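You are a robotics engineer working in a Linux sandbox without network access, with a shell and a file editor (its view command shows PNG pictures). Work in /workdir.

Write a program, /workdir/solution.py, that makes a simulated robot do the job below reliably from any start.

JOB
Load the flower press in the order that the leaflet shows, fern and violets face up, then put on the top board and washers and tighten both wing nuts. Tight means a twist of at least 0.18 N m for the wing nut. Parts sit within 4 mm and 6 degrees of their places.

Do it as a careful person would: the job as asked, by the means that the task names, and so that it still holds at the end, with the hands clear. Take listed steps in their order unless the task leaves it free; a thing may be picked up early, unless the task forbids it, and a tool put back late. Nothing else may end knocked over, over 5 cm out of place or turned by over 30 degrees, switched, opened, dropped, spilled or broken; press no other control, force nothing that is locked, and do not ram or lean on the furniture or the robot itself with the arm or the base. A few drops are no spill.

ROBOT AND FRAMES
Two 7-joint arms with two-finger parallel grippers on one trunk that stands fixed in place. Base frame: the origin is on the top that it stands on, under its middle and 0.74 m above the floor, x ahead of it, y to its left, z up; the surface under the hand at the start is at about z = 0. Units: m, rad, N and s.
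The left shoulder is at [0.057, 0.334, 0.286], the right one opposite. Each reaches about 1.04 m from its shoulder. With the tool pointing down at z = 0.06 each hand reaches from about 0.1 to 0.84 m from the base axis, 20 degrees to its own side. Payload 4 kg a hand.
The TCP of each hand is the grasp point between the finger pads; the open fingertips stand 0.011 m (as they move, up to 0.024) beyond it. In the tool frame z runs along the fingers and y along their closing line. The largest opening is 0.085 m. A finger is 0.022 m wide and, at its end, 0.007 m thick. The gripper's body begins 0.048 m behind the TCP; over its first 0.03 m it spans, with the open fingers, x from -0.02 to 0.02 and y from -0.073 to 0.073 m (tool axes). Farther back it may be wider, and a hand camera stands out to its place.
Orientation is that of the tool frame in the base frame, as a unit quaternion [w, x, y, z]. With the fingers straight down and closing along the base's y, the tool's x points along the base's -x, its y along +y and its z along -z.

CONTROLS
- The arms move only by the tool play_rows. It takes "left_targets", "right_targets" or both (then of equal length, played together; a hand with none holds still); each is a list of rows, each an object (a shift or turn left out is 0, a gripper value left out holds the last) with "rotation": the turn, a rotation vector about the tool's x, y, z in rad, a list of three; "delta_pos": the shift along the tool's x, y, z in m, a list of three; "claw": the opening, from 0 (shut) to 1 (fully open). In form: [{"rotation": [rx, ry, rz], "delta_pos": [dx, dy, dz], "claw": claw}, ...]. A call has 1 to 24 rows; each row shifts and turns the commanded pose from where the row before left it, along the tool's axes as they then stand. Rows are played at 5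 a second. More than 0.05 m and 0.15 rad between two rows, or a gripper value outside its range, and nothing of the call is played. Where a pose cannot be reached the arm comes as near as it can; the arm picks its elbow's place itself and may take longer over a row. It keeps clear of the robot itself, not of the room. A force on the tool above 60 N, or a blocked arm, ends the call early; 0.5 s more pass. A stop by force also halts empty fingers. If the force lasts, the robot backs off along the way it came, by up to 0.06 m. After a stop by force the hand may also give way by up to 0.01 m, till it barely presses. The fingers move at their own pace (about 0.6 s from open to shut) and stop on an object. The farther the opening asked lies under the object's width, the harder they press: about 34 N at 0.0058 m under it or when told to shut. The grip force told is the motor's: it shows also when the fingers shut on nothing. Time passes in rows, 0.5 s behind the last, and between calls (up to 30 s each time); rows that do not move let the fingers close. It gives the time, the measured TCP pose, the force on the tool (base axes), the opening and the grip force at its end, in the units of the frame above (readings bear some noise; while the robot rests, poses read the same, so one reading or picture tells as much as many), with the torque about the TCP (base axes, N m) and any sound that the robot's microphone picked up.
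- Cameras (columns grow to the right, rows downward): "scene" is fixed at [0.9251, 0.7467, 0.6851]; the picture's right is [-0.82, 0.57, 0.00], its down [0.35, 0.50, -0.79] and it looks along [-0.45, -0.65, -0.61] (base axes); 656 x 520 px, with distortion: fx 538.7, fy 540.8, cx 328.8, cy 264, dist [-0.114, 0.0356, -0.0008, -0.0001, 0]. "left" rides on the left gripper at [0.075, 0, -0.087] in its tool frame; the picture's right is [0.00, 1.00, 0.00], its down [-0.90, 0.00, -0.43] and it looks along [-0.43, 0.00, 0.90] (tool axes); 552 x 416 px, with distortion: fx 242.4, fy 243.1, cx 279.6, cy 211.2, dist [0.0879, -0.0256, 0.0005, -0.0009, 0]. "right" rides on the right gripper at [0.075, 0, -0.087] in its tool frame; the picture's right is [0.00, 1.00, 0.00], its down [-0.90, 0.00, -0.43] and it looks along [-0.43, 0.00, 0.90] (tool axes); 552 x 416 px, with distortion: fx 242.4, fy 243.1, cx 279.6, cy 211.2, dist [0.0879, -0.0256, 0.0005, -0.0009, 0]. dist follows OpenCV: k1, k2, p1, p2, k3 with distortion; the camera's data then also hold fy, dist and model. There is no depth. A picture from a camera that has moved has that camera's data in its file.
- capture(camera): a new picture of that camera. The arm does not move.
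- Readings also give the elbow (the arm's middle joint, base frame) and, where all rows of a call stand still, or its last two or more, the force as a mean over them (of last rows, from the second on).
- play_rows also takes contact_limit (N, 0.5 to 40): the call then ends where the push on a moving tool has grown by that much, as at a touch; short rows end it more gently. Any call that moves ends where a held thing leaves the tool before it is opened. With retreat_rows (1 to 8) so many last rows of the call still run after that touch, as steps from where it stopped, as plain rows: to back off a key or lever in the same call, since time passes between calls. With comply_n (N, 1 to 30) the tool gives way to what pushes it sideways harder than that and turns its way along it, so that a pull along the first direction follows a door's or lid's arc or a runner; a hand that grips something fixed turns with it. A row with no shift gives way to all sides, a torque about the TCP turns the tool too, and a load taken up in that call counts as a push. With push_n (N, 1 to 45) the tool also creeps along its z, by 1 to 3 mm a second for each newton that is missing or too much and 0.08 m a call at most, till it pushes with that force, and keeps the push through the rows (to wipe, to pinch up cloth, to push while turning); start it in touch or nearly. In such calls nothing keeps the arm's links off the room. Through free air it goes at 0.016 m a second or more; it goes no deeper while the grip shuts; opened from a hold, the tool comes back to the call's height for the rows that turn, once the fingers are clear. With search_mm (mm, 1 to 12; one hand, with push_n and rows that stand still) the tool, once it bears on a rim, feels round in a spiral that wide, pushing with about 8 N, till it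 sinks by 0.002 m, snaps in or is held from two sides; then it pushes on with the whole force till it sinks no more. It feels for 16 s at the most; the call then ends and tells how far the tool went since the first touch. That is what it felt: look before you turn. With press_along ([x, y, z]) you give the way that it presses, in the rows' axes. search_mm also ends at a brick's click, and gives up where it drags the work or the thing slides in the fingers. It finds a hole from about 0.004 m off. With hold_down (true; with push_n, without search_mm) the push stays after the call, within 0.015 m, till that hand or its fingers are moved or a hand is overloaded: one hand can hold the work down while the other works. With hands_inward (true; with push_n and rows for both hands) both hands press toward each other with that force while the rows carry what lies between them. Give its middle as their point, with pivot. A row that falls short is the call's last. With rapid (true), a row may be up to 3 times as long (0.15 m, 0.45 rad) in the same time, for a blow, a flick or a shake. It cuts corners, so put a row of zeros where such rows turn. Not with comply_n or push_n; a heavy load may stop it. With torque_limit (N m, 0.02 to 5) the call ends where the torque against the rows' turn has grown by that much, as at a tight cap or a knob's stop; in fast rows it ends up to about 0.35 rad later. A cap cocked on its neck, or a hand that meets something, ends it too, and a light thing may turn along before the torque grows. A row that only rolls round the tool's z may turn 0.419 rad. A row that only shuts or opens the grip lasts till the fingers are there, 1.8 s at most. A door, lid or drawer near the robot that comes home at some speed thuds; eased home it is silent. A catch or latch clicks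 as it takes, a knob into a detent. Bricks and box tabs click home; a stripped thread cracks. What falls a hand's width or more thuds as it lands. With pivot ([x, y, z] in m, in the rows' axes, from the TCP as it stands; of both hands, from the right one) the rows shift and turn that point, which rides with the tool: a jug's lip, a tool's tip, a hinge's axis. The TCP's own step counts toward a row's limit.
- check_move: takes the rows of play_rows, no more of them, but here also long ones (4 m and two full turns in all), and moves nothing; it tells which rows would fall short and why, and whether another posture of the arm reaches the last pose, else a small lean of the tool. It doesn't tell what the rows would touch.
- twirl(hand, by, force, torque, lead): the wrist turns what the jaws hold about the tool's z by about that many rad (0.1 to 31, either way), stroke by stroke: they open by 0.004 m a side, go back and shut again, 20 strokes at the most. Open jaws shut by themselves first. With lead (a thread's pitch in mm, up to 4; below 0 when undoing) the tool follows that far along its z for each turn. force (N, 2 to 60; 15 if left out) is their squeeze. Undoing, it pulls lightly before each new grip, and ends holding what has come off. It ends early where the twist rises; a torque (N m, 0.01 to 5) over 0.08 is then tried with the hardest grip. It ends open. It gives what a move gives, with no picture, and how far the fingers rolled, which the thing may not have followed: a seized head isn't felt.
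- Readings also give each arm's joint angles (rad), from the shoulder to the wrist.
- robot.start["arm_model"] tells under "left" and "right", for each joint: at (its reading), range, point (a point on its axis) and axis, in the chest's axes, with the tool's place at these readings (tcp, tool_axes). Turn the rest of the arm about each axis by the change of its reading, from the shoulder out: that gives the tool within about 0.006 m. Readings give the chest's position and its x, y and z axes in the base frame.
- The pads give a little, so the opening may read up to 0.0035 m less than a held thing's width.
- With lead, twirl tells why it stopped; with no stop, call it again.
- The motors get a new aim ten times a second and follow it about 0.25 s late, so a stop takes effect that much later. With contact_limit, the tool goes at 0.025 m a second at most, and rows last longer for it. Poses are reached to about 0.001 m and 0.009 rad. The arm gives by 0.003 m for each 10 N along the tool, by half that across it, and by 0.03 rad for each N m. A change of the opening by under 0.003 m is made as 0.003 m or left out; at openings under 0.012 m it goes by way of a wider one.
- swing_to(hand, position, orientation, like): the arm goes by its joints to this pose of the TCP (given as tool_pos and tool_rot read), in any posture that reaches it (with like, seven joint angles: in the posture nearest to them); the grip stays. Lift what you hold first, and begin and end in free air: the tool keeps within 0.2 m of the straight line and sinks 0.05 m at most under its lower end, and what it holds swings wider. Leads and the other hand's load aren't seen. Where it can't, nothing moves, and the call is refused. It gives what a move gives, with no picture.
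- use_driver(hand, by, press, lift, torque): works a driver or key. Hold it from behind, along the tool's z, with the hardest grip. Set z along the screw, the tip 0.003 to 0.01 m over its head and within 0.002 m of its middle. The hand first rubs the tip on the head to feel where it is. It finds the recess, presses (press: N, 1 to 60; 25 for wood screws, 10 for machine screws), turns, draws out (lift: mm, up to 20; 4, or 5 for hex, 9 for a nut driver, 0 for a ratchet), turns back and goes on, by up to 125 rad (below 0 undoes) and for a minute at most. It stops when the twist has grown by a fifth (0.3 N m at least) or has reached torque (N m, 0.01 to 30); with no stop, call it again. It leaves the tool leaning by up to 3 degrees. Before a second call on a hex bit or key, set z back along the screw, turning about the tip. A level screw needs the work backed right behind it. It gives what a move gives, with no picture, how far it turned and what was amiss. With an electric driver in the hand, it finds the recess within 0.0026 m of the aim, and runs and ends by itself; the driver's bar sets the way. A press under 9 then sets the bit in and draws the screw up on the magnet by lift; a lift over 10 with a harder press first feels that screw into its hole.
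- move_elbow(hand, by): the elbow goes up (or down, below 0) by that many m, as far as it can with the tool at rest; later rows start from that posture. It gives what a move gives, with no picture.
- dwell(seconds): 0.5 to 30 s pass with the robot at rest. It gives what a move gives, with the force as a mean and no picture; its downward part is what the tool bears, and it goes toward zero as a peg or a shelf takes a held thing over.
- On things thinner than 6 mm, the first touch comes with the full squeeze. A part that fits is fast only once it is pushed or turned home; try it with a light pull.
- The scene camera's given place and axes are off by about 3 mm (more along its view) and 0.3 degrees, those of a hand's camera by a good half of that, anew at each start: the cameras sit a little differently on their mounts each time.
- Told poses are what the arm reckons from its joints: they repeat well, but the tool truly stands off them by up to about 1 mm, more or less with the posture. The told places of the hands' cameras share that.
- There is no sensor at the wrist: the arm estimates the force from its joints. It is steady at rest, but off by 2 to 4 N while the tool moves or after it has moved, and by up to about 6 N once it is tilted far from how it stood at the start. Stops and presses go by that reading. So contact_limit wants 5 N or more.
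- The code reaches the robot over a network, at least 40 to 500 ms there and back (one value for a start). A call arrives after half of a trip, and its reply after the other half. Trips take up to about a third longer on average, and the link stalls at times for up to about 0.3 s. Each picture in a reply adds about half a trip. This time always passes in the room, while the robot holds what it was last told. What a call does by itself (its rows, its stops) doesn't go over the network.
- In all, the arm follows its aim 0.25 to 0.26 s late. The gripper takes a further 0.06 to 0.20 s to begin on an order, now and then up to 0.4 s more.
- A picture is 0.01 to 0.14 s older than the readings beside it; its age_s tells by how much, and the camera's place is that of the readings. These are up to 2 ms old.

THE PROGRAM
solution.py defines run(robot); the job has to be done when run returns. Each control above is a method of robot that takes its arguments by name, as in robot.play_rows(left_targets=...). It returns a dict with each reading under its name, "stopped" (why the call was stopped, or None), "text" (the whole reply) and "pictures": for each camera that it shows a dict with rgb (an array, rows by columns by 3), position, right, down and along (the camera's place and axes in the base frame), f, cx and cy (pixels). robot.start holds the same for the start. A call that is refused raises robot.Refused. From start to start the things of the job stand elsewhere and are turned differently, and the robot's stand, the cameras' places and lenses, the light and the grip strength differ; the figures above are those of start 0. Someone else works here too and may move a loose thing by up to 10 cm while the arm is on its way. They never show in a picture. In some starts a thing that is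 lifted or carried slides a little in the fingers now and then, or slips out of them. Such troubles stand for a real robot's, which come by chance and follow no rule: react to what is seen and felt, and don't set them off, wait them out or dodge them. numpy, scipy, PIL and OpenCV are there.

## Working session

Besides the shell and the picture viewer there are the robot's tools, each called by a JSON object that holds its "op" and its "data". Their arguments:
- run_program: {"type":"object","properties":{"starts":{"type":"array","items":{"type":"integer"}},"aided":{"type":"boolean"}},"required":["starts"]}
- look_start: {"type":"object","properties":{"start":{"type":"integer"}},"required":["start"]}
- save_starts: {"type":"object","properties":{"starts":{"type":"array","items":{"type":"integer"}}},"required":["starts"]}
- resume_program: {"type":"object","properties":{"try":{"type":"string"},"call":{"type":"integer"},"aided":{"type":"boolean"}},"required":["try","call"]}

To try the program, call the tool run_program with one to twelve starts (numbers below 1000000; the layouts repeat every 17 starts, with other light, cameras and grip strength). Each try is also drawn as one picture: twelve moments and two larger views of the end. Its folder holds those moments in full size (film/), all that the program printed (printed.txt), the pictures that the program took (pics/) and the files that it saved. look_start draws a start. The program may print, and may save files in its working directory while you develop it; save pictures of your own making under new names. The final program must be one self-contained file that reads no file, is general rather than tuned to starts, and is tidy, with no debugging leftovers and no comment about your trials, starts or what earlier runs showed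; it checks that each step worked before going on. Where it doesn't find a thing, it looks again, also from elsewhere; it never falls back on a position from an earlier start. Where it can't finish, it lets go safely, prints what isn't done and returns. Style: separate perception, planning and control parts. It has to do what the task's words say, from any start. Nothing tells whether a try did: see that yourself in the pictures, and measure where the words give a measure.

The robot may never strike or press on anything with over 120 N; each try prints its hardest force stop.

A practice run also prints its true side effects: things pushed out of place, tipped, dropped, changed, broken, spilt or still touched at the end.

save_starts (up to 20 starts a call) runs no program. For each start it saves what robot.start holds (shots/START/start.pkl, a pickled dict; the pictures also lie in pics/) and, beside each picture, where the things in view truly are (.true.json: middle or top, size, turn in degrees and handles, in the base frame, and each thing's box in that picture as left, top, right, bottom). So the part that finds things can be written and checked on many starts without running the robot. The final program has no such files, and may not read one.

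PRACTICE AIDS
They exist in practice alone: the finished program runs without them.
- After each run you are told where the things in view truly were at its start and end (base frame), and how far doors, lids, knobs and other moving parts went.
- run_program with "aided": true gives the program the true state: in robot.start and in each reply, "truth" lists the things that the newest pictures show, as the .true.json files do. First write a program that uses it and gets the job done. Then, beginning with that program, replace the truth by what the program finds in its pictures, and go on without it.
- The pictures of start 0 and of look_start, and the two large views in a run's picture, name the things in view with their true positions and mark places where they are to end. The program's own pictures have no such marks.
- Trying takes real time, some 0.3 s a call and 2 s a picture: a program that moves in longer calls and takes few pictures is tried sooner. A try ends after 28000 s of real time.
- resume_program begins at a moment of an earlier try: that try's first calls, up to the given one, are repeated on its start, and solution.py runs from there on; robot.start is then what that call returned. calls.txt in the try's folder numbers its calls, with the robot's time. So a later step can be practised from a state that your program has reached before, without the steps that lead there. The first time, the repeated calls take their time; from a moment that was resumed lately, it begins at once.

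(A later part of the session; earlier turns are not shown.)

```bash
cd /workdir; cat src/00_common.py src/42_job.py
```

```text
"""Load a flower press as its leaflet shows and tighten both wing nuts.

The file has four parts: perception (pictures to poses), planning (reach, clearance, routes and
grasps), control (arm motions) and the job, which strings them together and checks every step.

Lengths are in metres and angles in radians. A tool pose is the vector (x, y, z, yaw, pitch, roll):
with all angles zero the fingers point straight down and the hand's camera is on the robot's side of
them; a positive pitch lifts that camera.
"""
import copy
import heapq
import itertools
from contextlib import suppress
from dataclasses import dataclass, field
from functools import cache, cached_property

import cv2
import numpy as np
from scipy import ndimage
from scipy.optimize import least_squares, linear_sum_assignment, linprog, minimize
from scipy.spatial.transform import Rotation

# ======================================================================================
# Dimensions and small helpers
# ======================================================================================

BASE_SIZE = (0.196, 0.076, 0.020)
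STUD_OFFSET = 0.072                 # from the middle of the press to each stud
STUD_RADIUS, STUD_TOP = 0.003, 0.064
RACK_SIZE = (0.260, 0.316, 0.006)   # the plate; its rails run along the second axis
RAIL_TOP, RAIL_WIDTH = 0.014, 0.010
RAILS = (0.071, -0.019)             # from the middle of the plate
RAILS_MIDDLE = sum(RAILS) / 2
PEG_COLLAR = 0.0142                 # the height at which a washer lies on its peg
LEAFLET_WIDTH, LEAFLET_LENGTH, LEAFLET_LEAN = 0.42, 0.305, np.radians(30)
LAYER_SIZE = {"vent card": (0.172, 0.050, 0.003),
              "fern blotter": (0.172, 0.050, 0.002),
              "violet blotter": (0.172, 0.050, 0.002),
              "cover blotter": (0.172, 0.050, 0.002),
              "top board": (0.196, 0.054, 0.012)}
LAYER_COUNT = {"vent card": 3, "cover blotter": 2, "fern blotter": 1, "violet blotter": 1, "top board": 1}
SETTLING = 0.0001                   # a stacked layer adds this much less than its thickness
FULL_STACK = sum((LAYER_SIZE[kind][2] - SETTLING) * count for kind, count in LAYER_COUNT.items())
WASHER_RADIUS, WASHER_BORE, WASHER_THICKNESS = 0.009, 0.0033, 0.0016
HUB_RADIUS, HUB_HEIGHT, NUT_BORE = 0.007, 0.010, 0.003
NUT_SPAN, NUT_HEIGHT, WING_THICKNESS = 0.036, 0.019, 0.003
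WING_OUTLINE = np.array([(5.7, 1.8), (12.2, 4.3), (18.0, 12.0), (17.8, 17.0), (14.3, 19.0),
                         (9.3, 16.2), (5.7, 9.7)]) / 1000     # (out from the axis, up from the foot)
WING_TIP_HEIGHT = 0.0145            # middle of the flat on a wing's tip
FREE_RUN = 0.007                    # a nut slides this far onto its stud before the thread takes

SIDES = {"left": 1, "right": -1}
MAX_GAP = 0.085
PAD_HALF_WIDTH = 0.011
CAMERA_OFFSET = np.array([0.0751, 0.0, -0.0875])
CAMERA_AXIS = np.array([-0.4302, 0.0, 0.9027])
UP = np.array([0.0, 0.0, 1.0])


class Trouble(Exception):
    """A step did not work out; the caller may look again and retry it."""


class NoWay(Trouble):
    """An arm cannot get to a pose; it has not moved."""


class NotThere(Trouble):
    """A closer look does not show the thing that was expected."""


class BadGrip(Trouble):
    """A thing does not sit in the fingers as it should."""


def wrap(angle, period=2 * np.pi):
    return (angle + period / 2) % period - period / 2


def same_way_round(yaw, like):
    """This yaw or its opposite, whichever is nearer to like."""
    return like + wrap(yaw - like, np.pi)


def unit(vector):
    return vector / np.maximum(np.linalg.norm(vector, axis=-1, keepdims=True), 1e-12)


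def heading(angle):
    return np.array([np.cos(angle), np.sin(angle), 0.0])


def turn(rotation_vector):
    return cv2.Rodrigues(np.asarray(rotation_vector, float))[0]


def turn_z(angle):
    c, s = np.cos(angle), np.sin(angle)
    return np.array([[c, -s, 0.0], [s, c, 0.0], [0.0, 0.0, 1.0]])


def tool_axes(pose):
    """The tool's x, y and z as columns, for one pose or for an array of poses."""
    return Rotation.from_euler("ZYX", np.asarray(pose, float)[..., 3:] + [0, np.pi, 0]).as_matrix()


def tool_pose(position, axes, near_yaw=0.0):
    """The inverse of tool_axes, with the yaw on the branch nearest to near_yaw."""
    yaw, pitch, roll = Rotation.from_matrix(axes @ np.diag([-1.0, 1.0, -1.0])).as_euler("ZYX")
    return np.array([*position, near_yaw + wrap(yaw - near_yaw), pitch, -roll])


def shifted(pose, shift):
    return np.concatenate([pose[:3] + shift, pose[3:]])


def near_to(start, pose):
    """The same pose with its yaw on the turn that start is on."""
    return np.array([*pose[:3], start[3] + wrap(pose[3] - start[3]), *pose[4:]])


def alike(a, b, distance=0.015, angle=0.1):
    return np.linalg.norm(a[:3] - b[:3]) < distance and np.abs(near_to(a, b) - a)[3:].max() < angle


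def raised(pose, height):
    return shifted(pose, height * UP)


def backed(pose, distance):
    """This pose, drawn back along the fingers."""
    return shifted(pose, -distance * tool_axes(pose)[:, 2])


def fingertip_depth(gap):
    """How far the fingertips stand beyond the TCP at this opening."""
    return np.interp(gap, [0.0, 0.017, 0.036, 0.050, 0.064, 0.075, 0.085],
                     [0.0240, 0.0242, 0.0229, 0.0210, 0.0178, 0.0145, 0.0108])


@dataclass(eq=False)
class Body:
    """The pose of a thing: a point of it and its axes (as columns)."""
    position: np.ndarray
    axes: np.ndarray
    kind: str = ""
    score: float = 0.0

    @classmethod
    def level(cls, x, y, z, yaw, kind="", score=0.0):
        return cls(np.array([x, y, z], float), turn_z(yaw), kind, score)

    @property
    def yaw(self):
        return np.arctan2(self.axes[1, 0], self.axes[0, 0])

    @property
    def tilt(self):
        return np.arccos(np.clip(self.axes[2, 2], -1, 1))

    def to_world(self, points):
        return self.position + np.asarray(points, float) @ self.axes.T

    def to_local(self, points):
        return (np.asarray(points, float) - self.position) @ self.axes

    def moved(self, shift, rotation_vector):
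        """This pose after a shift and a turn, both given in its own axes."""
        return Body(self.to_world(shift), self.axes @ turn(rotation_vector), self.kind, self.score)

    def seen_from(self, frame):
        return Body(frame.to_local(self.position), frame.axes.T @ self.axes, self.kind, self.score)

    def carried_by(self, frame):
        return Body(frame.to_world(self.position), frame.axes @ self.axes, self.kind, self.score)


TOOL_IN_CAMERA = Body(np.zeros(3), np.eye(3)).seen_from(
    Body(CAMERA_OFFSET, np.column_stack([[0, 1, 0], np.cross(CAMERA_AXIS, [0, 1, 0]), CAMERA_AXIS])))


def apart(a, b):
    return np.linalg.norm((a.position - b.position)[:2])


def tool_frame(pose):
    return Body(np.array(pose[:3]), tool_axes(pose))


def pose_for(held, target):
    """The tool pose that brings a held thing, given in tool axes, to target."""
    axes = target.axes @ held.axes.T
    return tool_pose(target.position - axes @ held.position, axes)


# ======================================================================================
# The job: its steps in order
# ======================================================================================

ATTEMPTS = 9


class Job:
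    def __init__(self, robot):
        self.layout = Layout(floor=LEAFLET_LENGTH * np.cos(LEAFLET_LEAN) + 0.01)
        readings = dict(robot.start)
        self.arms = [Arm(robot, name, readings, self.layout) for name in SIDES]
        self.arms[0].other, self.arms[1].other = self.arms[::-1]
        self.scout = Scout(robot, self.arms, self.layout)
        self.hands = Hands(self.arms, self.layout, self.scout)
        self.order = None

    def prepare(self, again):
        for arm in self.arms:
            if not again:
                arm.rise(HIGH_TRAVEL - arm.command[2])
        self.order = self.order or self.scout.survey()
        for arm in self.arms:
            if not arm.mount.any():
                self.scout.calibrate(arm)

    def busy_arm(self):
        return min(self.arms, key=lambda arm: arm.parked)

    def take(self, places, take_at):
        for place in places:
            with suppress(NotThere, NoWay):
                return take_at(place)
        raise Trouble("the next part is nowhere to be seen or out of reach")

    def load_layer(self, again, kind):
        layout, scout, busy = self.layout, self.scout, self.busy_arm()
        known = sorted((layer for layer in layout.layers if layer.kind == kind),
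                       key=lambda layer: np.linalg.norm(layer.position - shoulder(busy.side)))
        others = scout.search_layer(kind, busy.command[:3])
        lost = again and len(known) + layout.stack.count(kind) < LAYER_COUNT[kind]
        if again and scout.note_stacked(scout.view_press() if lost else scout.locate_press(), kind):
            return
        places = itertools.chain(others, known) if lost else itertools.chain(known, others)
        arm = self.take(places, self.hands.take_layer)
        if arm:
            self.hands.place_layer(arm)
            if not scout.note_stacked(arm.look(), kind):
                raise Trouble(f"the {kind} does not lie flat on the stack")

    def take_upright(self, kind, near):
        """Takes a washer, or a wing nut so that it can be held upright. Returns the arm, or None if it is on a stud."""
        hands = self.hands
        for _ in range(4):
            arm = self.take(self.scout.search_brass(kind, near), lambda spot: hands.take_brass(spot, kind))
            if arm and kind == "wing nut" and by_its_foot(arm.held):
                arm = hands.hand_over(arm)
            if arm is None or kind == "washer" or abs(upright_pitch(arm.held)) < 0.4:
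                return arm
            hands.put_aside(arm)
            near = self.scout.brass[-1].position
        raise Trouble("the wing nut does not stand up")

    def put_on_stud(self, again, kind):
        layout, hands, near = self.layout, self.hands, self.busy_arm().command[:3]
        if again:
            view, arm = self.scout.locate_press(), self.busy_arm()
            landed = [(kind, end) for end in layout.free_ends(kind) if hands.is_on_stud(arm, view, kind, end)]
            layout.fitted += landed
            if landed:
                return
            self.scout.note_brass(view)
        arm = self.take_upright(kind, near)
        if arm:
            studs = studs_of(layout.press)
            end = min(layout.free_ends(kind), key=lambda end: np.linalg.norm(studs[end] - shoulder(arm.side)))
            hands.place_brass(arm, end)
            if not hands.is_on_stud(arm, arm.look(), kind, end):
                raise Trouble(f"the {kind} is not on its stud")
            layout.fitted.append((kind, end))

    def tighten(self, again, end):
        layout, hands = self.layout, self.hands
        if again and not hands.seen_on_stud([self.scout.locate_press()], "wing nut", end):
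            layout.fitted[:] = [fitted for fitted in layout.fitted if fitted != ("wing nut", end)]
            self.put_on_both("wing nut")
        hands.tighten_nut(hands.steady_press(end).other, end)

    def check_nut(self, again, end):
        """Looks whether a nut that felt tight is down on its washer."""
        self.scout.locate_press()
        nut = self.hands.measure_nut_on_stud(self.busy_arm(), end)
        if nut.position[2] > self.layout.stack_top + WASHER_THICKNESS + 0.004:
            self.tighten(False, end)
            raise Trouble("the wing nut had stuck above its washer")

    def recover(self):
        """Empties the hands and lifts them clear."""
        for arm in sorted(self.arms, key=lambda arm: -arm.command[2]):
            if not arm.held and arm.grips:
                arm.let_go()
            arm.get_clear()
        for arm in self.arms:
            if arm.held:
                self.hands.put_aside(arm)

    def persist(self, step, *arguments):
        """Does a step, and after a trouble does it again from empty hands."""
        for attempt in range(ATTEMPTS):
            for arm in self.arms:
                arm.attempt = attempt
            try:
                self.recover()
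                if attempt % 3 == 2 and self.order:
                    self.scout.survey_again()
                return step(attempt > 0, *arguments)
            except (Trouble, ValueError, cv2.error) as trouble:
                print(f"Trouble: {trouble}.")
        raise Trouble(f"a step failed {ATTEMPTS} times")

    def load_layers(self):
        for kind in self.order:
            self.persist(self.load_layer, kind)

    def put_on_both(self, kind):
        while self.layout.free_ends(kind):
            self.persist(self.put_on_stud, kind)

    def tighten_both(self):
        for step, end in itertools.product((self.tighten, self.check_nut), (0, 1)):
            self.persist(step, end)

    def leave(self):
        with suppress(Trouble):
            self.recover()
        for arm in self.arms:
            with suppress(Trouble):
                arm.park()

    def do(self):
        stages = [("finding the things", lambda: self.persist(self.prepare)),
                  ("loading the layers and the top board", self.load_layers),
                  ("finding the washers and the wing nuts", self.scout.survey_racks),
                  ("putting on the washers", lambda: self.put_on_both("washer")),
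                  ("putting on the wing nuts", lambda: self.put_on_both("wing nut")),
                  ("tightening the wing nuts", self.tighten_both)]
        try:
            while stages:
                stages[0][1]()
                stages.pop(0)
            print("Done: the press is loaded and both wing nuts are tight.")
        except Trouble as trouble:
            print(f"Giving up, as {trouble}. Not done: {', '.join(name for name, _ in stages)}.")
        finally:
            self.leave()


def run(robot):
    Job(robot).do()
```

```bash
cd /workdir; cat src/41_skills.py
```

```text
# ======================================================================================
# The job: taking things and putting them on the press
# ======================================================================================

HOVER = 0.005                           # between the studs' tips and what is about to go over them
PUSHING_GAP = 0.012                     # the fingers pass a stud, but not the washer on it
PINCH_TURNS = np.radians([9, -9, 18, -18, 4.5, -4.5, 13.5, -13.5, 22.5])
PROBES = [(0, 0), (0, 0), (1.3, 0), (-1.3, 0), (0, 1.1), (0, -1.1), (2.5, 0), (-2.5, 0)]    # mm, in tool axes


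class Hands:
    """The skills: each one looks before it acts and raises Trouble when it does not work out."""

    def __init__(self, arms, layout, scout):
        self.arms, self.layout, self.scout = arms, layout, scout

    def lift(self, arm, thing, grasp):
        arm.close_on(grasp, thing)
        arm.go(raised(arm.command, 0.02), raised(arm.command, max(0.05, TRAVEL_HEIGHT - arm.command[2])))

    def take_layer(self, layer):
        """Takes the layer that is thought to lie there. Returns the arm, or None if the layer is on the stack."""
        layout, examined = self.layout, False
        plain = layer in layout.layers
        for _ in range(6):
            layout.layers[:] = [other for other in layout.layers if other is not layer]
            if not plain and not examined:
                layer, examined = self.scout.examine_layer(layer), True
                if layout.note_if_seated(layer):
                    return None
            options = [Option(arm, [raised(grasp.pose, 0.085)], [grasp.pose], grasp.cost, grasp.opening)
                       for grasp in layer_grasps(layer, layout) for arm in self.arms]
            if examined and not any(feasible(ranked(options))):
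                self.work_free(layer)
                plain = examined = False
                continue
            arm = begin(ranked(options)).arm
            view = arm.look()
            seen = recognise_box([view], layout.leaflet, layer, LYING + [0, 0, 0.004 * (not examined), 0, 0, 0])
            if examined and seen is None:
                raise NotThere(f"the {layer.kind} is not where it was")
            layer, plain = seen or layer, seen and seen.score > 0.8
            if not (plain or examined):
                continue
            if layer.kind in ("fern blotter", "violet blotter") and not shows_its_print(view, layer):
                raise Trouble(f"the {layer.kind} lies face down")
            for grasp in sorted(layer_grasps(layer, layout), key=lambda grasp: grasp.cost):
                if (alike(raised(grasp.pose, 0.085), arm.command, 0.025, 0.12)
                        and arm.planner(grasp.opening).allows(grasp.pose, at_work=True)):
                    self.lift(arm, layer, grasp)
                    return arm
        raise Trouble(f"the {layer.kind} cannot be taken as it lies")

    def first_looks(self, spot):
        looks = [np.array([*(middle_of(spot) + 0.015 * UP), yaw, pitch, 0])
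                 for yaw in ALL_YAWS for pitch in (0, 0.35, -0.35, 0.7)]
        return [Option(arm, pair, cost=40 * abs(look[4]) + 2 * rank, gap=0.065)
                for look in looks for arm in self.arms for rank, pair in enumerate(look_pairs(look))]

    def take_brass(self, spot, kind):
        """Takes the washer or nut that is thought to lie there. Returns the arm, or None if it is on a stud."""
        part, options = spot, self.first_looks(spot)
        for looks in range(7):
            option = begin(ranked(options))
            arm, part = option.arm, self.measure_brass(option.arm, part, option.free[1])
            if part.kind != kind:
                raise NotThere(f"this is no {kind}")
            if self.layout.note_if_seated(part):
                self.scout.brass.remove(part)
                return None
            options, at_hand = [], []
            for grasp in brass_grasps(part, self.layout):
                work, pairs = [grasp.pose, raised(grasp.pose, 0.03)], look_pairs(grasp.pose)
                options += [Option(hand, pair, work, grasp.cost + 2 * rank, 0.065)
                            for hand in self.arms for rank, pair in enumerate(pairs)]
                if alike(pairs[0][1], arm.command, 0.03, 0.2):
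                    at_hand.append(Option(arm, [], work, grasp.cost - 15 * (1 + looks), grasp.opening, grasp))
            best = next(feasible(ranked(options + at_hand)), None)
            if best in at_hand:
                self.scout.brass.remove(part)
                if kind == "washer" and abs(part.position[2] - PEG_COLLAR) < 0.004:
                    self.layout.pegs.append(part.position + 0.004 * UP)
                (self.pinch_washer if best.detail.feel else self.lift)(arm, part, best.detail)
                return arm
            if best is None:
                self.work_free(part)
                options = self.first_looks(part)
        raise Trouble(f"the {kind} cannot be taken as it lies")

    def pinch_washer(self, arm, washer, grasp):
        """Takes a washer off level ground. Its rim gives a hold only here and there, so the hand tries round it."""
        with suppress(BadGrip):
            return self.lift(arm, washer, grasp)
        for turned in PINCH_TURNS:
            arm.set_gap(0.05)
            patch = Patch(arm.look().behind(*self.layout.fitted_spaces()), middle_of(washer))
            washer = refine_brass([patch], washer, np.array([0.006, 0.006, 0, 0, 0, 0]))
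            if washer.score < 0.6:
                break
            again = [other for other in washer_grasps(washer, self.layout, [grasp.pose[3] - washer.yaw + turned])
                     if arm.planner(other.opening).can_work(arm.command, arm.joints, [other.pose])]
            if again:
                with suppress(BadGrip):
                    return self.lift(arm, washer, min(again, key=lambda other: other.cost))
        raise Trouble("the washer does not stay between the fingertips")

    def work_free(self, thing):
        """Brings a thing that the fingers cannot get at to where they can: a nut is pushed, a flat thing is slid."""
        plan, act, gap = (sweeps, Arm.sweep, SWEEP_GAP) if thing.kind == "wing nut" else (drags, Arm.drag, DRAG_GAP)
        option = begin(ranked([Option(arm, [raised(start, 0.06)], [start, end, raised(end, 0.07)], cost, gap)
                               for cost, start, end in plan(thing, self.layout) for arm in self.arms]))
        start, end = option.work[:2]
        act(option.arm, start, end)
        thing.position = thing.position + 0.7 * (end - start)[:3]

    def measure_brass(self, arm, guess, second_pose):
        """Looks at a brass part from here and from a second pose, and notes what it is and how it lies."""
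        known = self.scout.brass
        known.remove(guess)
        expected = middle_of(guess)
        views = [arm.look()]
        spots = [spot for spot in self.scout.brass_spots(views[0], min(expected[2], BASE_SIZE[2]))
                 if spot.score > 0.2 and apart(spot, guess) < 0.13 and all(apart(spot, part) > 0.012 for part in known)]
        if spots:
            found = middle_of(min(spots, key=lambda spot: apart(spot, guess)))
            follow = shifted(second_pose, found - expected)
            if np.linalg.norm(found - expected) > 0.012 and arm.planner().allows(follow):
                second_pose = follow
            arm.go(second_pose)
            views = [view.behind(*self.layout.fitted_spaces()) for view in (views[0], arm.look())]
            part = self.layout.settled(fit_brass(views, found), views[1].eye)
            if part.score > 0.6:
                known.append(part)
                return part
        raise NotThere("no brass part lies where one was expected")

    def hand_over(self, giver):
        """Passes a nut that is held by its foot to the other hand, which takes its wing tips. Returns that arm."""
        taker, hold, options = giver.other, tip_hold(giver.held), []
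        for cost, pose in meeting_poses(giver.side):
            taking = next(ranked([Option(taker, [backed(pose, 0.07)], [pose], gap=NUT_SPAN + 0.014)]), None)
            if taking:
                offered = pose_for(giver.held, hold.carried_by(tool_frame(pose)))
                options.append(Option(giver, [offered, backed(offered, 0.07)], cost=cost, detail=taking))
        begin(iter([begin(ranked(options)).detail]), together=True)
        self.watch_held(giver)
        nut = giver.held.carried_by(giver.frame)
        taker.take_over(pose_for(hold, nut), NUT_SPAN)
        taker.hold(nut, WING_TIP_HEIGHT)
        giver.let_go(0.008)
        giver.go(backed(giver.command, 0.07))
        return taker

    def watch_held(self, arm):
        """Looks at what the hand holds and follows a slide. Returns the view, and how far the thing had slid."""
        view, before = arm.look(), arm.held
        guess = before.carried_by(view.tool)
        if before.kind in LAYER_SIZE:
            thing = fit_box([view], guess, HELD)
            found = thing.score > 0.45
        else:
            washers = [corners_of(self.layout.seat("washer", self.layout.stack_top, end)) for end in (0, 1)]
            thing = follow_brass(view.behind(*washers * (before.kind == "wing nut")), guess)
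            found = thing.score > 0.5
        if not (found and arm.grips):
            raise BadGrip(f"the {before.kind} does not sit in the fingers as it should")
        arm.held = thing.seen_from(view.tool)
        return view.behind(corners_of(thing)), np.linalg.norm(corners_of(thing) - corners_of(guess), axis=1).max()

    def pose_over(self, arm, underside, end, turned):
        return pose_for(arm.held, self.layout.seat(arm.held.kind, underside, end, turned))

    def carry_to_press(self, arm, final_height, end):
        """Measures the press and brings what the hand holds above it. Returns the turn that it will go on with.

        A washer is kept level on the way, as it works out of a pinch by the pads' corners when it is tilted.
        """
        for _ in range(3):
            press, options = self.layout.press, []
            for turned in np.pi / 2 * np.arange(4):
                hover, down = (self.pose_over(arm, height, end, turned) for height in (STUD_TOP + HOVER, final_height))
                if abs(wrap(hover[3] - press.yaw, np.pi)) < np.pi / 4:
                    outward = end is not None and heading(hover[3]) @ (hover[:3] - press.position) < 0
                    pitch = hover[4] * (arm.held.kind == "washer")
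                    lookouts = cross_lookouts(press) if end is None else [press_lookout(press, hover[3], pitch)]
                    options += [Option(arm, [lookout, raised(hover, 0.025)], [hover, down],
                                       10 * outward + 6 * (rank > 1), detail=turned)
                                for rank, lookout in enumerate(lookouts)]
            turned = begin(ranked(options)).detail
            if self.scout.measure_press(self.watch_held(arm)[0]):
                arm.travel(self.pose_over(arm, STUD_TOP + HOVER + 0.025, end, turned))
                return turned
            if self.layout.press is press:
                break
        raise Trouble("the press is not where it was")

    def thread_on(self, arm, final_height, end, turned):
        """Lowers what the hand holds over the studs, aiming anew and feeling round if it misses, and lets go."""
        is_brass = end is not None
        for attempt, probe in enumerate(PROBES):
            arm.go(self.pose_over(arm, STUD_TOP + HOVER, end, turned))
            self.watch_held(arm)
            aside = arm.frame.axes @ [*probe, 0] / 1000
            arm.settle(shifted(self.pose_over(arm, STUD_TOP + HOVER, end, turned), aside))
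            goal = shifted(self.pose_over(arm, final_height, end, turned), aside)
            if arm.lower(goal, step=0.003) > 0.002 and is_brass and arm.lower(goal, step=0.003) > 0.005 and attempt > 1:
                arm.feel_round()
            short = arm.pose[2] - goal[2]
            if self.has_gone_on(arm, short):
                arm.let_go()
                arm.go(raised(arm.command, 0.03), raised(arm.command, TRAVEL_HEIGHT - arm.command[2]))
                return
            if is_brass and short > 0.003:
                arm.note_miss()
            arm.rise(0.016 if short < 0.005 else HOVER)
        raise Trouble(f"the {arm.held.kind} does not go over the studs")

    def has_gone_on(self, arm, short):
        """Whether the held thing is over the studs, now that the hand is this much short of its goal."""
        if arm.held.kind in LAYER_SIZE:
            return short < 0.005
        view, slide = self.watch_held(arm)
        if arm.held.kind == "washer":
            return slide < 0.004 and short < 0.005
        return slide < 0.004 and (short < 0.002 or short < 0.007 and stud_in_bore(view, arm.held.carried_by(view.tool)))

    def release_height(self, arm):
        """As low over the stack as the underside of a held thing gets without the fingertips touching."""
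        underside = -LAYER_SIZE[arm.held.kind][2] if arm.held.kind in LAYER_SIZE else 0.0
        overhang = underside - arm.held.to_local(fingertip_points(arm.gap))[:, 2].min()
        return self.layout.stack_top + 0.001 + (0.0 if arm.held.kind == "top board" else max(overhang, 0.0))

    def place_layer(self, arm):
        turned = self.carry_to_press(arm, self.release_height(arm), None)
        self.thread_on(arm, self.release_height(arm), None, turned)

    def place_brass(self, arm, end):
        is_nut = arm.held.kind == "wing nut"
        final_height = STUD_TOP - FREE_RUN - 0.002 if is_nut else self.release_height(arm)
        turned = self.carry_to_press(arm, final_height, end)
        self.scout.pinpoint_stud(self.watch_held(arm)[0], end, is_nut)
        self.thread_on(arm, final_height, end, turned)

    def seen_on_stud(self, views, kind, end):
        """The washer or the nut on a stud, if these views show it there; else None."""
        layout = self.layout
        if kind == "washer":
            guesses = [layout.seat(kind, layout.stack_top, end)]
        else:
            guesses = [layout.seat(kind, height, end, turned) for turned in ALL_YAWS[:12]
                       for height in (STUD_TOP - FREE_RUN - 0.001, layout.stack_top + WASHER_THICKNESS)]
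        patches = [Patch(view, middle_of(guesses[0])) for view in views]
        guess = max(guesses, key=lambda guess: sum(patch.support(guess) for patch in patches))
        part = refine_brass(patches, guess, np.array([0.002, 0.002, 0.002, 0, 0, 0.2 * (kind != "washer")]))
        wings = part.to_world([[(side * out, 0, up) for out, up in (WING_OUTLINE[2:5] * 0.9)] for side in (1, -1)])
        has_wings = kind == "washer" or patches[0].evidence_at(wings).mean(axis=1).min() > -0.2
        return part if part.score > 0.45 and has_wings and apart(part, guess) < 0.006 else None

    def is_on_stud(self, arm, view, kind, end):
        """Whether this arm's view shows such a part on the stud. A washer that has caught on it is pushed down."""
        part, seat = self.seen_on_stud([view], kind, end), self.layout.seat(kind, self.layout.stack_top, end)
        if part and kind == "washer" and part.position[2] > seat.position[2] + 0.0035:
            tips = seat.position + (0.003 + fingertip_depth(PUSHING_GAP)) * UP
            poses = [np.array([*tips, yaw, 0, 0]) for yaw in ALL_YAWS]
            option = begin(ranked([Option(arm, [raised(pose, 0.04)], [pose], gap=PUSHING_GAP) for pose in poses]))
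            arm.straddle(Grasp(option.work[0], PUSHING_GAP, PUSHING_GAP))
            arm.rise(0.04)
        return bool(part)

    def put_aside(self, arm):
        """Sets what the hand holds down on a rack; a nut upright, or so that the next grasp can do that."""
        with suppress(BadGrip):
            self.watch_held(arm)
        others = [part.position for part in self.scout.brass]
        ways = (nut_set_downs(arm.held, arm.gap, self.layout, others) if arm.held.kind == "wing nut"
                else flat_set_downs(arm.held, self.layout, others))
        option = begin(ranked([Option(arm, [raised(pose, 0.06)], [pose], cost) for cost, pose in ways]))
        self.set_down(arm, option.work[0])

    def set_down(self, arm, pose):
        arm.go(raised(pose, 0.02))
        arm.lower(raised(pose, -0.001), step=0.002)
        thing = arm.held.carried_by(arm.frame)
        (self.layout.layers if thing.kind in LAYER_SIZE else self.scout.brass).append(thing)
        arm.let_go()
        arm.go(raised(arm.command, 0.03), raised(arm.command, 0.07))

    def stop_options(self, holder, end):
        press, stud = self.layout.press, studs_of(self.layout.press)[end]
        poses = stop_poses(self.layout, stud)
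        planner = Planner(holder.side, holder.kinematics, Layout(), turning_sweep(holder.other.side, stud), STOP_GAP)
        return [Option(holder, [press_lookout(press, press.yaw + turned), raised(pose, 0.06)], [pose],
                       20 * abs(pose[4]) + 1500 * max(0.0, 0.04 - room), STOP_GAP)
                for pose, room in zip(poses, planner.clearance(poses, at_work=True)) if room > 0
                for turned in (0, np.pi)]

    def steady_press(self, end):
        """Sets one hand's fingers as a stop for the press, clear of the nut at this end. Returns that arm."""
        layout = self.layout
        for _ in range(3):
            option = begin(ranked([option for arm in self.arms for option in self.stop_options(arm, end)]))
            press, holder = layout.press, option.arm
            if self.scout.measure_press(holder.look()):
                stop = tool_frame(option.work[0]).seen_from(press).carried_by(layout.press)
                pose = tool_pose(stop.position, stop.axes)
                holder.travel(raised(pose, 0.06), work=[pose])
                holder.lift_elbow()
                holder.straddle(Grasp(pose, STOP_GAP, STOP_GAP))
                return holder
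        raise Trouble("the press does not stay in its place")

    def measure_nut_on_stud(self, worker, end):
        above = studs_of(self.layout.press)[end] + 0.02 * UP
        options = [Option(worker, pair, cost=6 * rank, gap=0.06) for yaw in ALL_YAWS[::2]
                   for rank, pair in enumerate(look_pairs(np.array([*above, yaw, 0, 0])))]
        second_pose = begin(ranked(options, together=True), together=True).free[1]
        views = [worker.look()]
        worker.go(second_pose)
        nut = self.seen_on_stud(views + [worker.look()], "wing nut", end)
        if nut is None:
            raise NotThere("the wing nut is not on its stud")
        return nut

    def tighten_nut(self, worker, end):
        nut = self.measure_nut_on_stud(worker, end)
        strokes = nut_strokes(nut, self.layout.stack_top + WASHER_THICKNESS, worker.side)
        option = begin(ranked([Option(worker, [raised(first, 0.04)], stroke, cost, NUT_GAP, first)
                               for cost, first, stroke in strokes], together=True), together=True)
        worker.straddle(Grasp(option.detail, 2 * HUB_RADIUS, NUT_GAP))
        worker.turn_tight(option.detail[3] - option.work[-1][3] - FEELING_TURN)
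        worker.let_go(NUT_GAP - worker.gap)
        worker.command = worker.pose
        with suppress(Trouble):
            worker.rise(0.06)
            worker.park()
```

```bash
cd /workdir; cat src/40_scout.py
```

```text
# ======================================================================================
# The job: looking for things
# ======================================================================================

STRAYING = 0.11                         # how far beyond the racks a lost thing is looked for
SURVEY_SPOTS = [np.array([x, y, 0.0]) for x in (0.45, 0.2, 0.7) for y in (0.0, 0.32, -0.32)]


class Scout:
    """Moves the cameras to find things, and keeps the layout up to date."""

    def __init__(self, robot, arms, layout):
        self.robot, self.arms, self.layout = robot, arms, layout
        self.brass = []                 # washers and nuts that still lie about

    def view_of(self, target, distance):
        options = [Option(arm, [viewpoint(target, distance, yaw, pitch)], cost=20 * abs(pitch - 0.3))
                   for arm in self.arms for yaw in ALL_YAWS[::2] for pitch in (0.44, 0.2, -0.1)]
        return begin(ranked(options)).arm.look()

    def overviews(self, near=SURVEY_SPOTS[0]):
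        """Yields pictures of the table: the scene camera's, then the hands' from one place after another."""
        for arm in self.arms:
            arm.park()
        yield View(self.robot.capture(camera="scene")["pictures"]["scene"])
        near = near * [1, 1, 0]
        others = [spot for spot in SURVEY_SPOTS if np.linalg.norm(spot - near) > 0.1]
        for spot in [near, *sorted(others, key=lambda spot: np.linalg.norm(spot - near))]:
            with suppress(NoWay):
                yield self.view_of(spot, 0.40 + 0.5 * self.layout.floor)

    def survey(self):
        """Finds the leaflet, the racks, the press and the layers. Returns the layers' order."""
        layout, order = self.layout, None
        kinds = [kind for kind, count in LAYER_COUNT.items() for _ in range(count)]
        for view in self.overviews():
            if order is None:
                leaflet = find_leaflet(view)
                if leaflet.score > 0.65:
                    layout.leaflet, layout.floor = leaflet, 0.0
                    reading, doubt = read_leaflet(view, leaflet, kinds)
                    order = reading if doubt < 3.5 else None
            self.note_boxes(view)
            if order and layout.press and len(layout.racks) == 2:
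                return order
        raise Trouble("the leaflet, the press or a rack is not to be seen")

    def survey_again(self):
        """Looks whether the leaflet or a rack has been moved."""
        layout, view = self.layout, next(self.overviews())
        leaflet = find_leaflet(view)
        if leaflet.score > 0.65 and apart(leaflet, layout.leaflet) > 0.015:
            layout.leaflet = leaflet
        for rack, known in itertools.product(find_racks(view, layout.leaflet), layout.racks):
            if 0.015 < apart(rack, known) < 0.14:
                known.position, known.axes = rack.position, turn_z(same_way_round(rack.yaw, known.yaw))

    def note_boxes(self, view):
        layout = self.layout
        for rack in find_racks(view, layout.leaflet):
            if all(apart(rack, known) > 0.2 for known in layout.racks):
                layout.racks.append(rack)
        if layout.press is None:
            for press in find_boxes(view, layout.leaflet, "press base", BASE_SIZE[2], 3):
                if press.score > 0.68 and not self.rack_under(press):
                    layout.press = fit_box([view], press)
                    break
        for kind, count in LAYER_COUNT.items():
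            for layer in find_boxes(view, layout.leaflet, kind, RAIL_TOP + LAYER_SIZE[kind][2], count + 2):
                known = [other for other in layout.layers if other.kind == kind]
                if (layer.score > 0.5 and self.rack_under(layer) and len(known) < count
                        and all(apart(layer, other) > 0.04 for other in layout.layers)):
                    layer = fit_box([view], layer)
                    layout.layers += [layer] if layer.score > 0.4 else []
        for rack in layout.racks:
            if sum(rack.to_local(layer.position)[0] for layer in layout.layers if self.rack_under(layer) is rack) < 0:
                rack.axes = rack.axes @ turn_z(np.pi)

    def rack_under(self, thing):
        return next((rack for rack in self.layout.racks
                     if (np.abs(rack.to_local(thing.position)[:2]) < np.array(RACK_SIZE[:2]) / 2).all()), None)

    def calibrate(self, arm):
        """Learns how a hand's camera sits, by looking at the press from two opposite sides."""
        for _ in range(3):
            press = self.layout.press
            lookouts = [press_lookout(press, press.yaw + turned) for turned in (0, np.pi)] + cross_lookouts(press)[:2]
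            option = begin(ranked([Option(arm, [a, b], cost=30 * np.cos(a[3] - b[3]))
                                   for a, b in itertools.permutations(lookouts, 2)]))
            views = [arm.look()]
            arm.travel(option.free[1])
            views.append(arm.look())
            spread = LYING + [0, 0, 0.005, 0, 0, 0]
            found = [recognise_box([view], self.layout.leaflet, press, spread) for view in views]
            if all(found) and apart(*found) < 0.012:
                guess = Body.level(*found[1].position[:2], BASE_SIZE[2], found[1].yaw, press.kind)
                arm.mount = fit_mount(views, guess)
                self.layout.press = fit_box(views, guess)
                return
            self.search_press()
        raise Trouble("the press base is not to be seen from close by")

    def search_press(self):
        layout = self.layout
        for view in self.overviews(layout.press.position):
            found = find_boxes(view, layout.leaflet, "press base", BASE_SIZE[2], 3, map(material_of, layout.stack))
            found = [press for press in found if press.score > 0.55 and apart(press, layout.press) < 0.15]
            if found:
                yaw = same_way_round(found[0].yaw, layout.press.yaw)
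                layout.press = Body.level(*found[0].position, yaw, "press base")
                return
        raise Trouble("the press is not to be seen")

    def measure_press(self, view):
        """Updates the press's place from a view from above. Returns whether the view was good for that."""
        layout, before = self.layout, self.layout.press
        closed = "top board" in layout.stack

        def fitted(guess):
            layout.press = Body.level(*guess.position, same_way_round(guess.yaw, before.yaw), before.kind)
            covered = ([layout.space_of("wing nut", end) for end in (0, 1)] if closed
                       else [corners_of(layout.top_of_press)] * bool(layout.stack))
            guess = Body(layout.press.position, layout.press.axes, "closed press" if closed else before.kind)
            press = fit_box([view.behind(*covered)], guess, LYING + [0, 0, 0.0005, 0, 0, 0], 0.006)
            layout.press = Body.level(*press.position[:2], BASE_SIZE[2], press.yaw, before.kind, press.score)
            return press.score > (0.45 if apart(press, before) < 0.002 else 0.6)

        if fitted(before):
            return apart(layout.press, before) < 0.004 or fitted(layout.press)
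        nearby = find_boxes(view, layout.leaflet, before.kind, BASE_SIZE[2], 2, map(material_of, layout.stack))
        if not any(apart(guess, before) < 0.14 and fitted(guess) for guess in nearby):
            layout.press = before
        return False

    def view_press(self):
        press = self.layout.press
        return begin(ranked([Option(arm, [press_lookout(press, press.yaw + turned)], gap=0.07)
                             for arm in self.arms for turned in (0, np.pi)])).arm.look()

    def locate_press(self):
        """Measures the press with an empty hand's camera. Returns the last view."""
        for _ in range(4):
            before, view = self.layout.press, self.view_press()
            if self.measure_press(view):
                return view
            if self.layout.press is before:
                self.search_press()
        raise Trouble("the press is not to be seen from close by")

    def note_stacked(self, view, kind):
        """Adds a layer of this kind to the stack if the view shows it lying flat on top. Returns whether it does."""
        layout, press = self.layout, self.layout.press
        layout.stack.append(kind)
        check = has_its_colour if kind == "top board" else lies_at
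        if self.measure_press(view) and check(view, layout.top_of_press):
            return True
        layout.stack.pop()
        layout.press = press
        return False

    def pinpoint_stud(self, view, end, has_washer):
        """Corrects the closed press's place by a close view of one stud, or of the washer on it."""
        layout = self.layout
        guess = stud = layout.seat("stud", STUD_TOP, end)
        if has_washer:
            guess = layout.seat("washer", layout.stack_top, end)
            patch = Patch(view.behind(corners_of(stud)), middle_of(guess))
        else:
            patch = Patch(view, middle_of(stud), steel_evidence)
        found = refine_brass([patch], guess, np.array([0.001, 0.001, 0, 0, 0, 0]))
        if found.score > 0.4 and apart(found, guess) < 0.0025:
            layout.press.position = layout.press.position + found.position - guess.position
        return found

    def search_layer(self, kind, near):
        """Yields places where a layer of this kind may lie, other than the known ones."""
        layout = self.layout
        tried = [layer for layer in layout.layers if layer.kind == kind]
        for view in self.overviews(near):
            found = [box for top in (0.01, 0.045) for box in find_boxes(view, layout.leaflet, kind, top, 5)]
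            for layer in sorted(found, key=lambda layer: -layer.score):
                offsets = [np.cross(other.position - view.eye, unit(layer.position - view.eye)) for other in tried]
                if (layer.score > 0.45 and layout.overhang(layer.position) < STRAYING
                        and all(np.linalg.norm(offset) > 0.02 for offset in offsets)):
                    tried.append(layer)
                    yield layer

    def examine_layer(self, guess):
        """Measures a layer that may lie anyhow, from two places. Its tilt is better told by what it rests on."""
        options = []
        for yaw in guess.yaw + ALL_YAWS[::3]:
            middle, aside = viewpoint(guess.position + 0.05 * heading(yaw), 0.28, yaw, 0.2), heading(yaw + np.pi / 2)
            options += [Option(arm, [shifted(middle, side * aside) for side in (0.05, -0.05)], gap=MAX_GAP)
                        for arm in self.arms]
        option = begin(ranked(options))
        views = [option.arm.look()]
        option.arm.travel(option.free[1])
        views.append(option.arm.look())
        layer = find_fallen(views, self.layout.leaflet, guess)
        if layer is None:
            raise NotThere(f"no {guess.kind} lies where one was expected")
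        ends = np.outer([0.5, -0.5], [LAYER_SIZE[layer.kind][0], 0, 0])
        for pose in self.layout.resting_poses(layer):
            if np.abs(pose.to_world(ends) - layer.to_world(ends)).max() < 0.005 and layer.seen_from(pose).tilt < 0.22:
                return fit_box(views, pose, reach=0.006)
        return layer

    def brass_spots(self, view, height=0.012):
        """Leads to the loose brass parts that a view shows on the table, on the racks and on the top board."""
        layout, board = self.layout, self.layout.top_of_press
        grounds = ("table", "rack", *LAYER_SIZE)
        view = view.behind(*layout.fitted_spaces())
        spots = [spot for spot in find_brass(view.behind(corners_of(board)), layout.leaflet, height, grounds)
                 if layout.overhang(spot.position) < STRAYING * (spot.score > 0.65) + 0.01]
        if view.tool:
            spots += [spot for spot in find_brass(view, layout.leaflet, layout.stack_top + 0.005, (*grounds, "wood"))
                      if box_distance(spot.position, board, [0.1, 0.032, 0.02]) < 0]
        return spots

    def note_brass(self, view, dismissed=()):
        """Adds what this view shows to the leads, but for places that are known or have been looked at."""
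        self.brass += [spot for spot in self.brass_spots(view)
                       if spot.score > 0.4 and all(apart(spot, known) > 0.02 for known in [*self.brass, *dismissed])]

    def survey_racks(self):
        """Measures the emptied racks from close by and notes the brass parts on and round them."""
        for index, rack in enumerate(self.layout.racks):
            with suppress(NoWay):
                view = self.view_of(rack.to_world([-0.05, 0, 0]), 0.36)
                rack = fit_box([view], rack, reach=0.02)
                if rack.score > 0.4:
                    self.layout.racks[index] = rack
                self.note_brass(view)

    def search_brass(self, kind, near):
        """Yields places where a washer or a wing nut may lie: those on the press first, then the likeliest."""
        def rank(spot):
            on_press = spot.position[2] > BASE_SIZE[2]
            return (spot.kind != kind) - 2 * on_press - spot.score + np.linalg.norm(spot.position - near)

        tried = []
        for view in itertools.chain([None], self.overviews(near)):
            if view:
                self.note_brass(view, tried)
            for spot in sorted(self.brass, key=rank):
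                if spot in self.brass and spot not in tried and (spot.kind == kind or isinstance(spot, Lead)):
                    tried.append(spot)
                    yield spot
```

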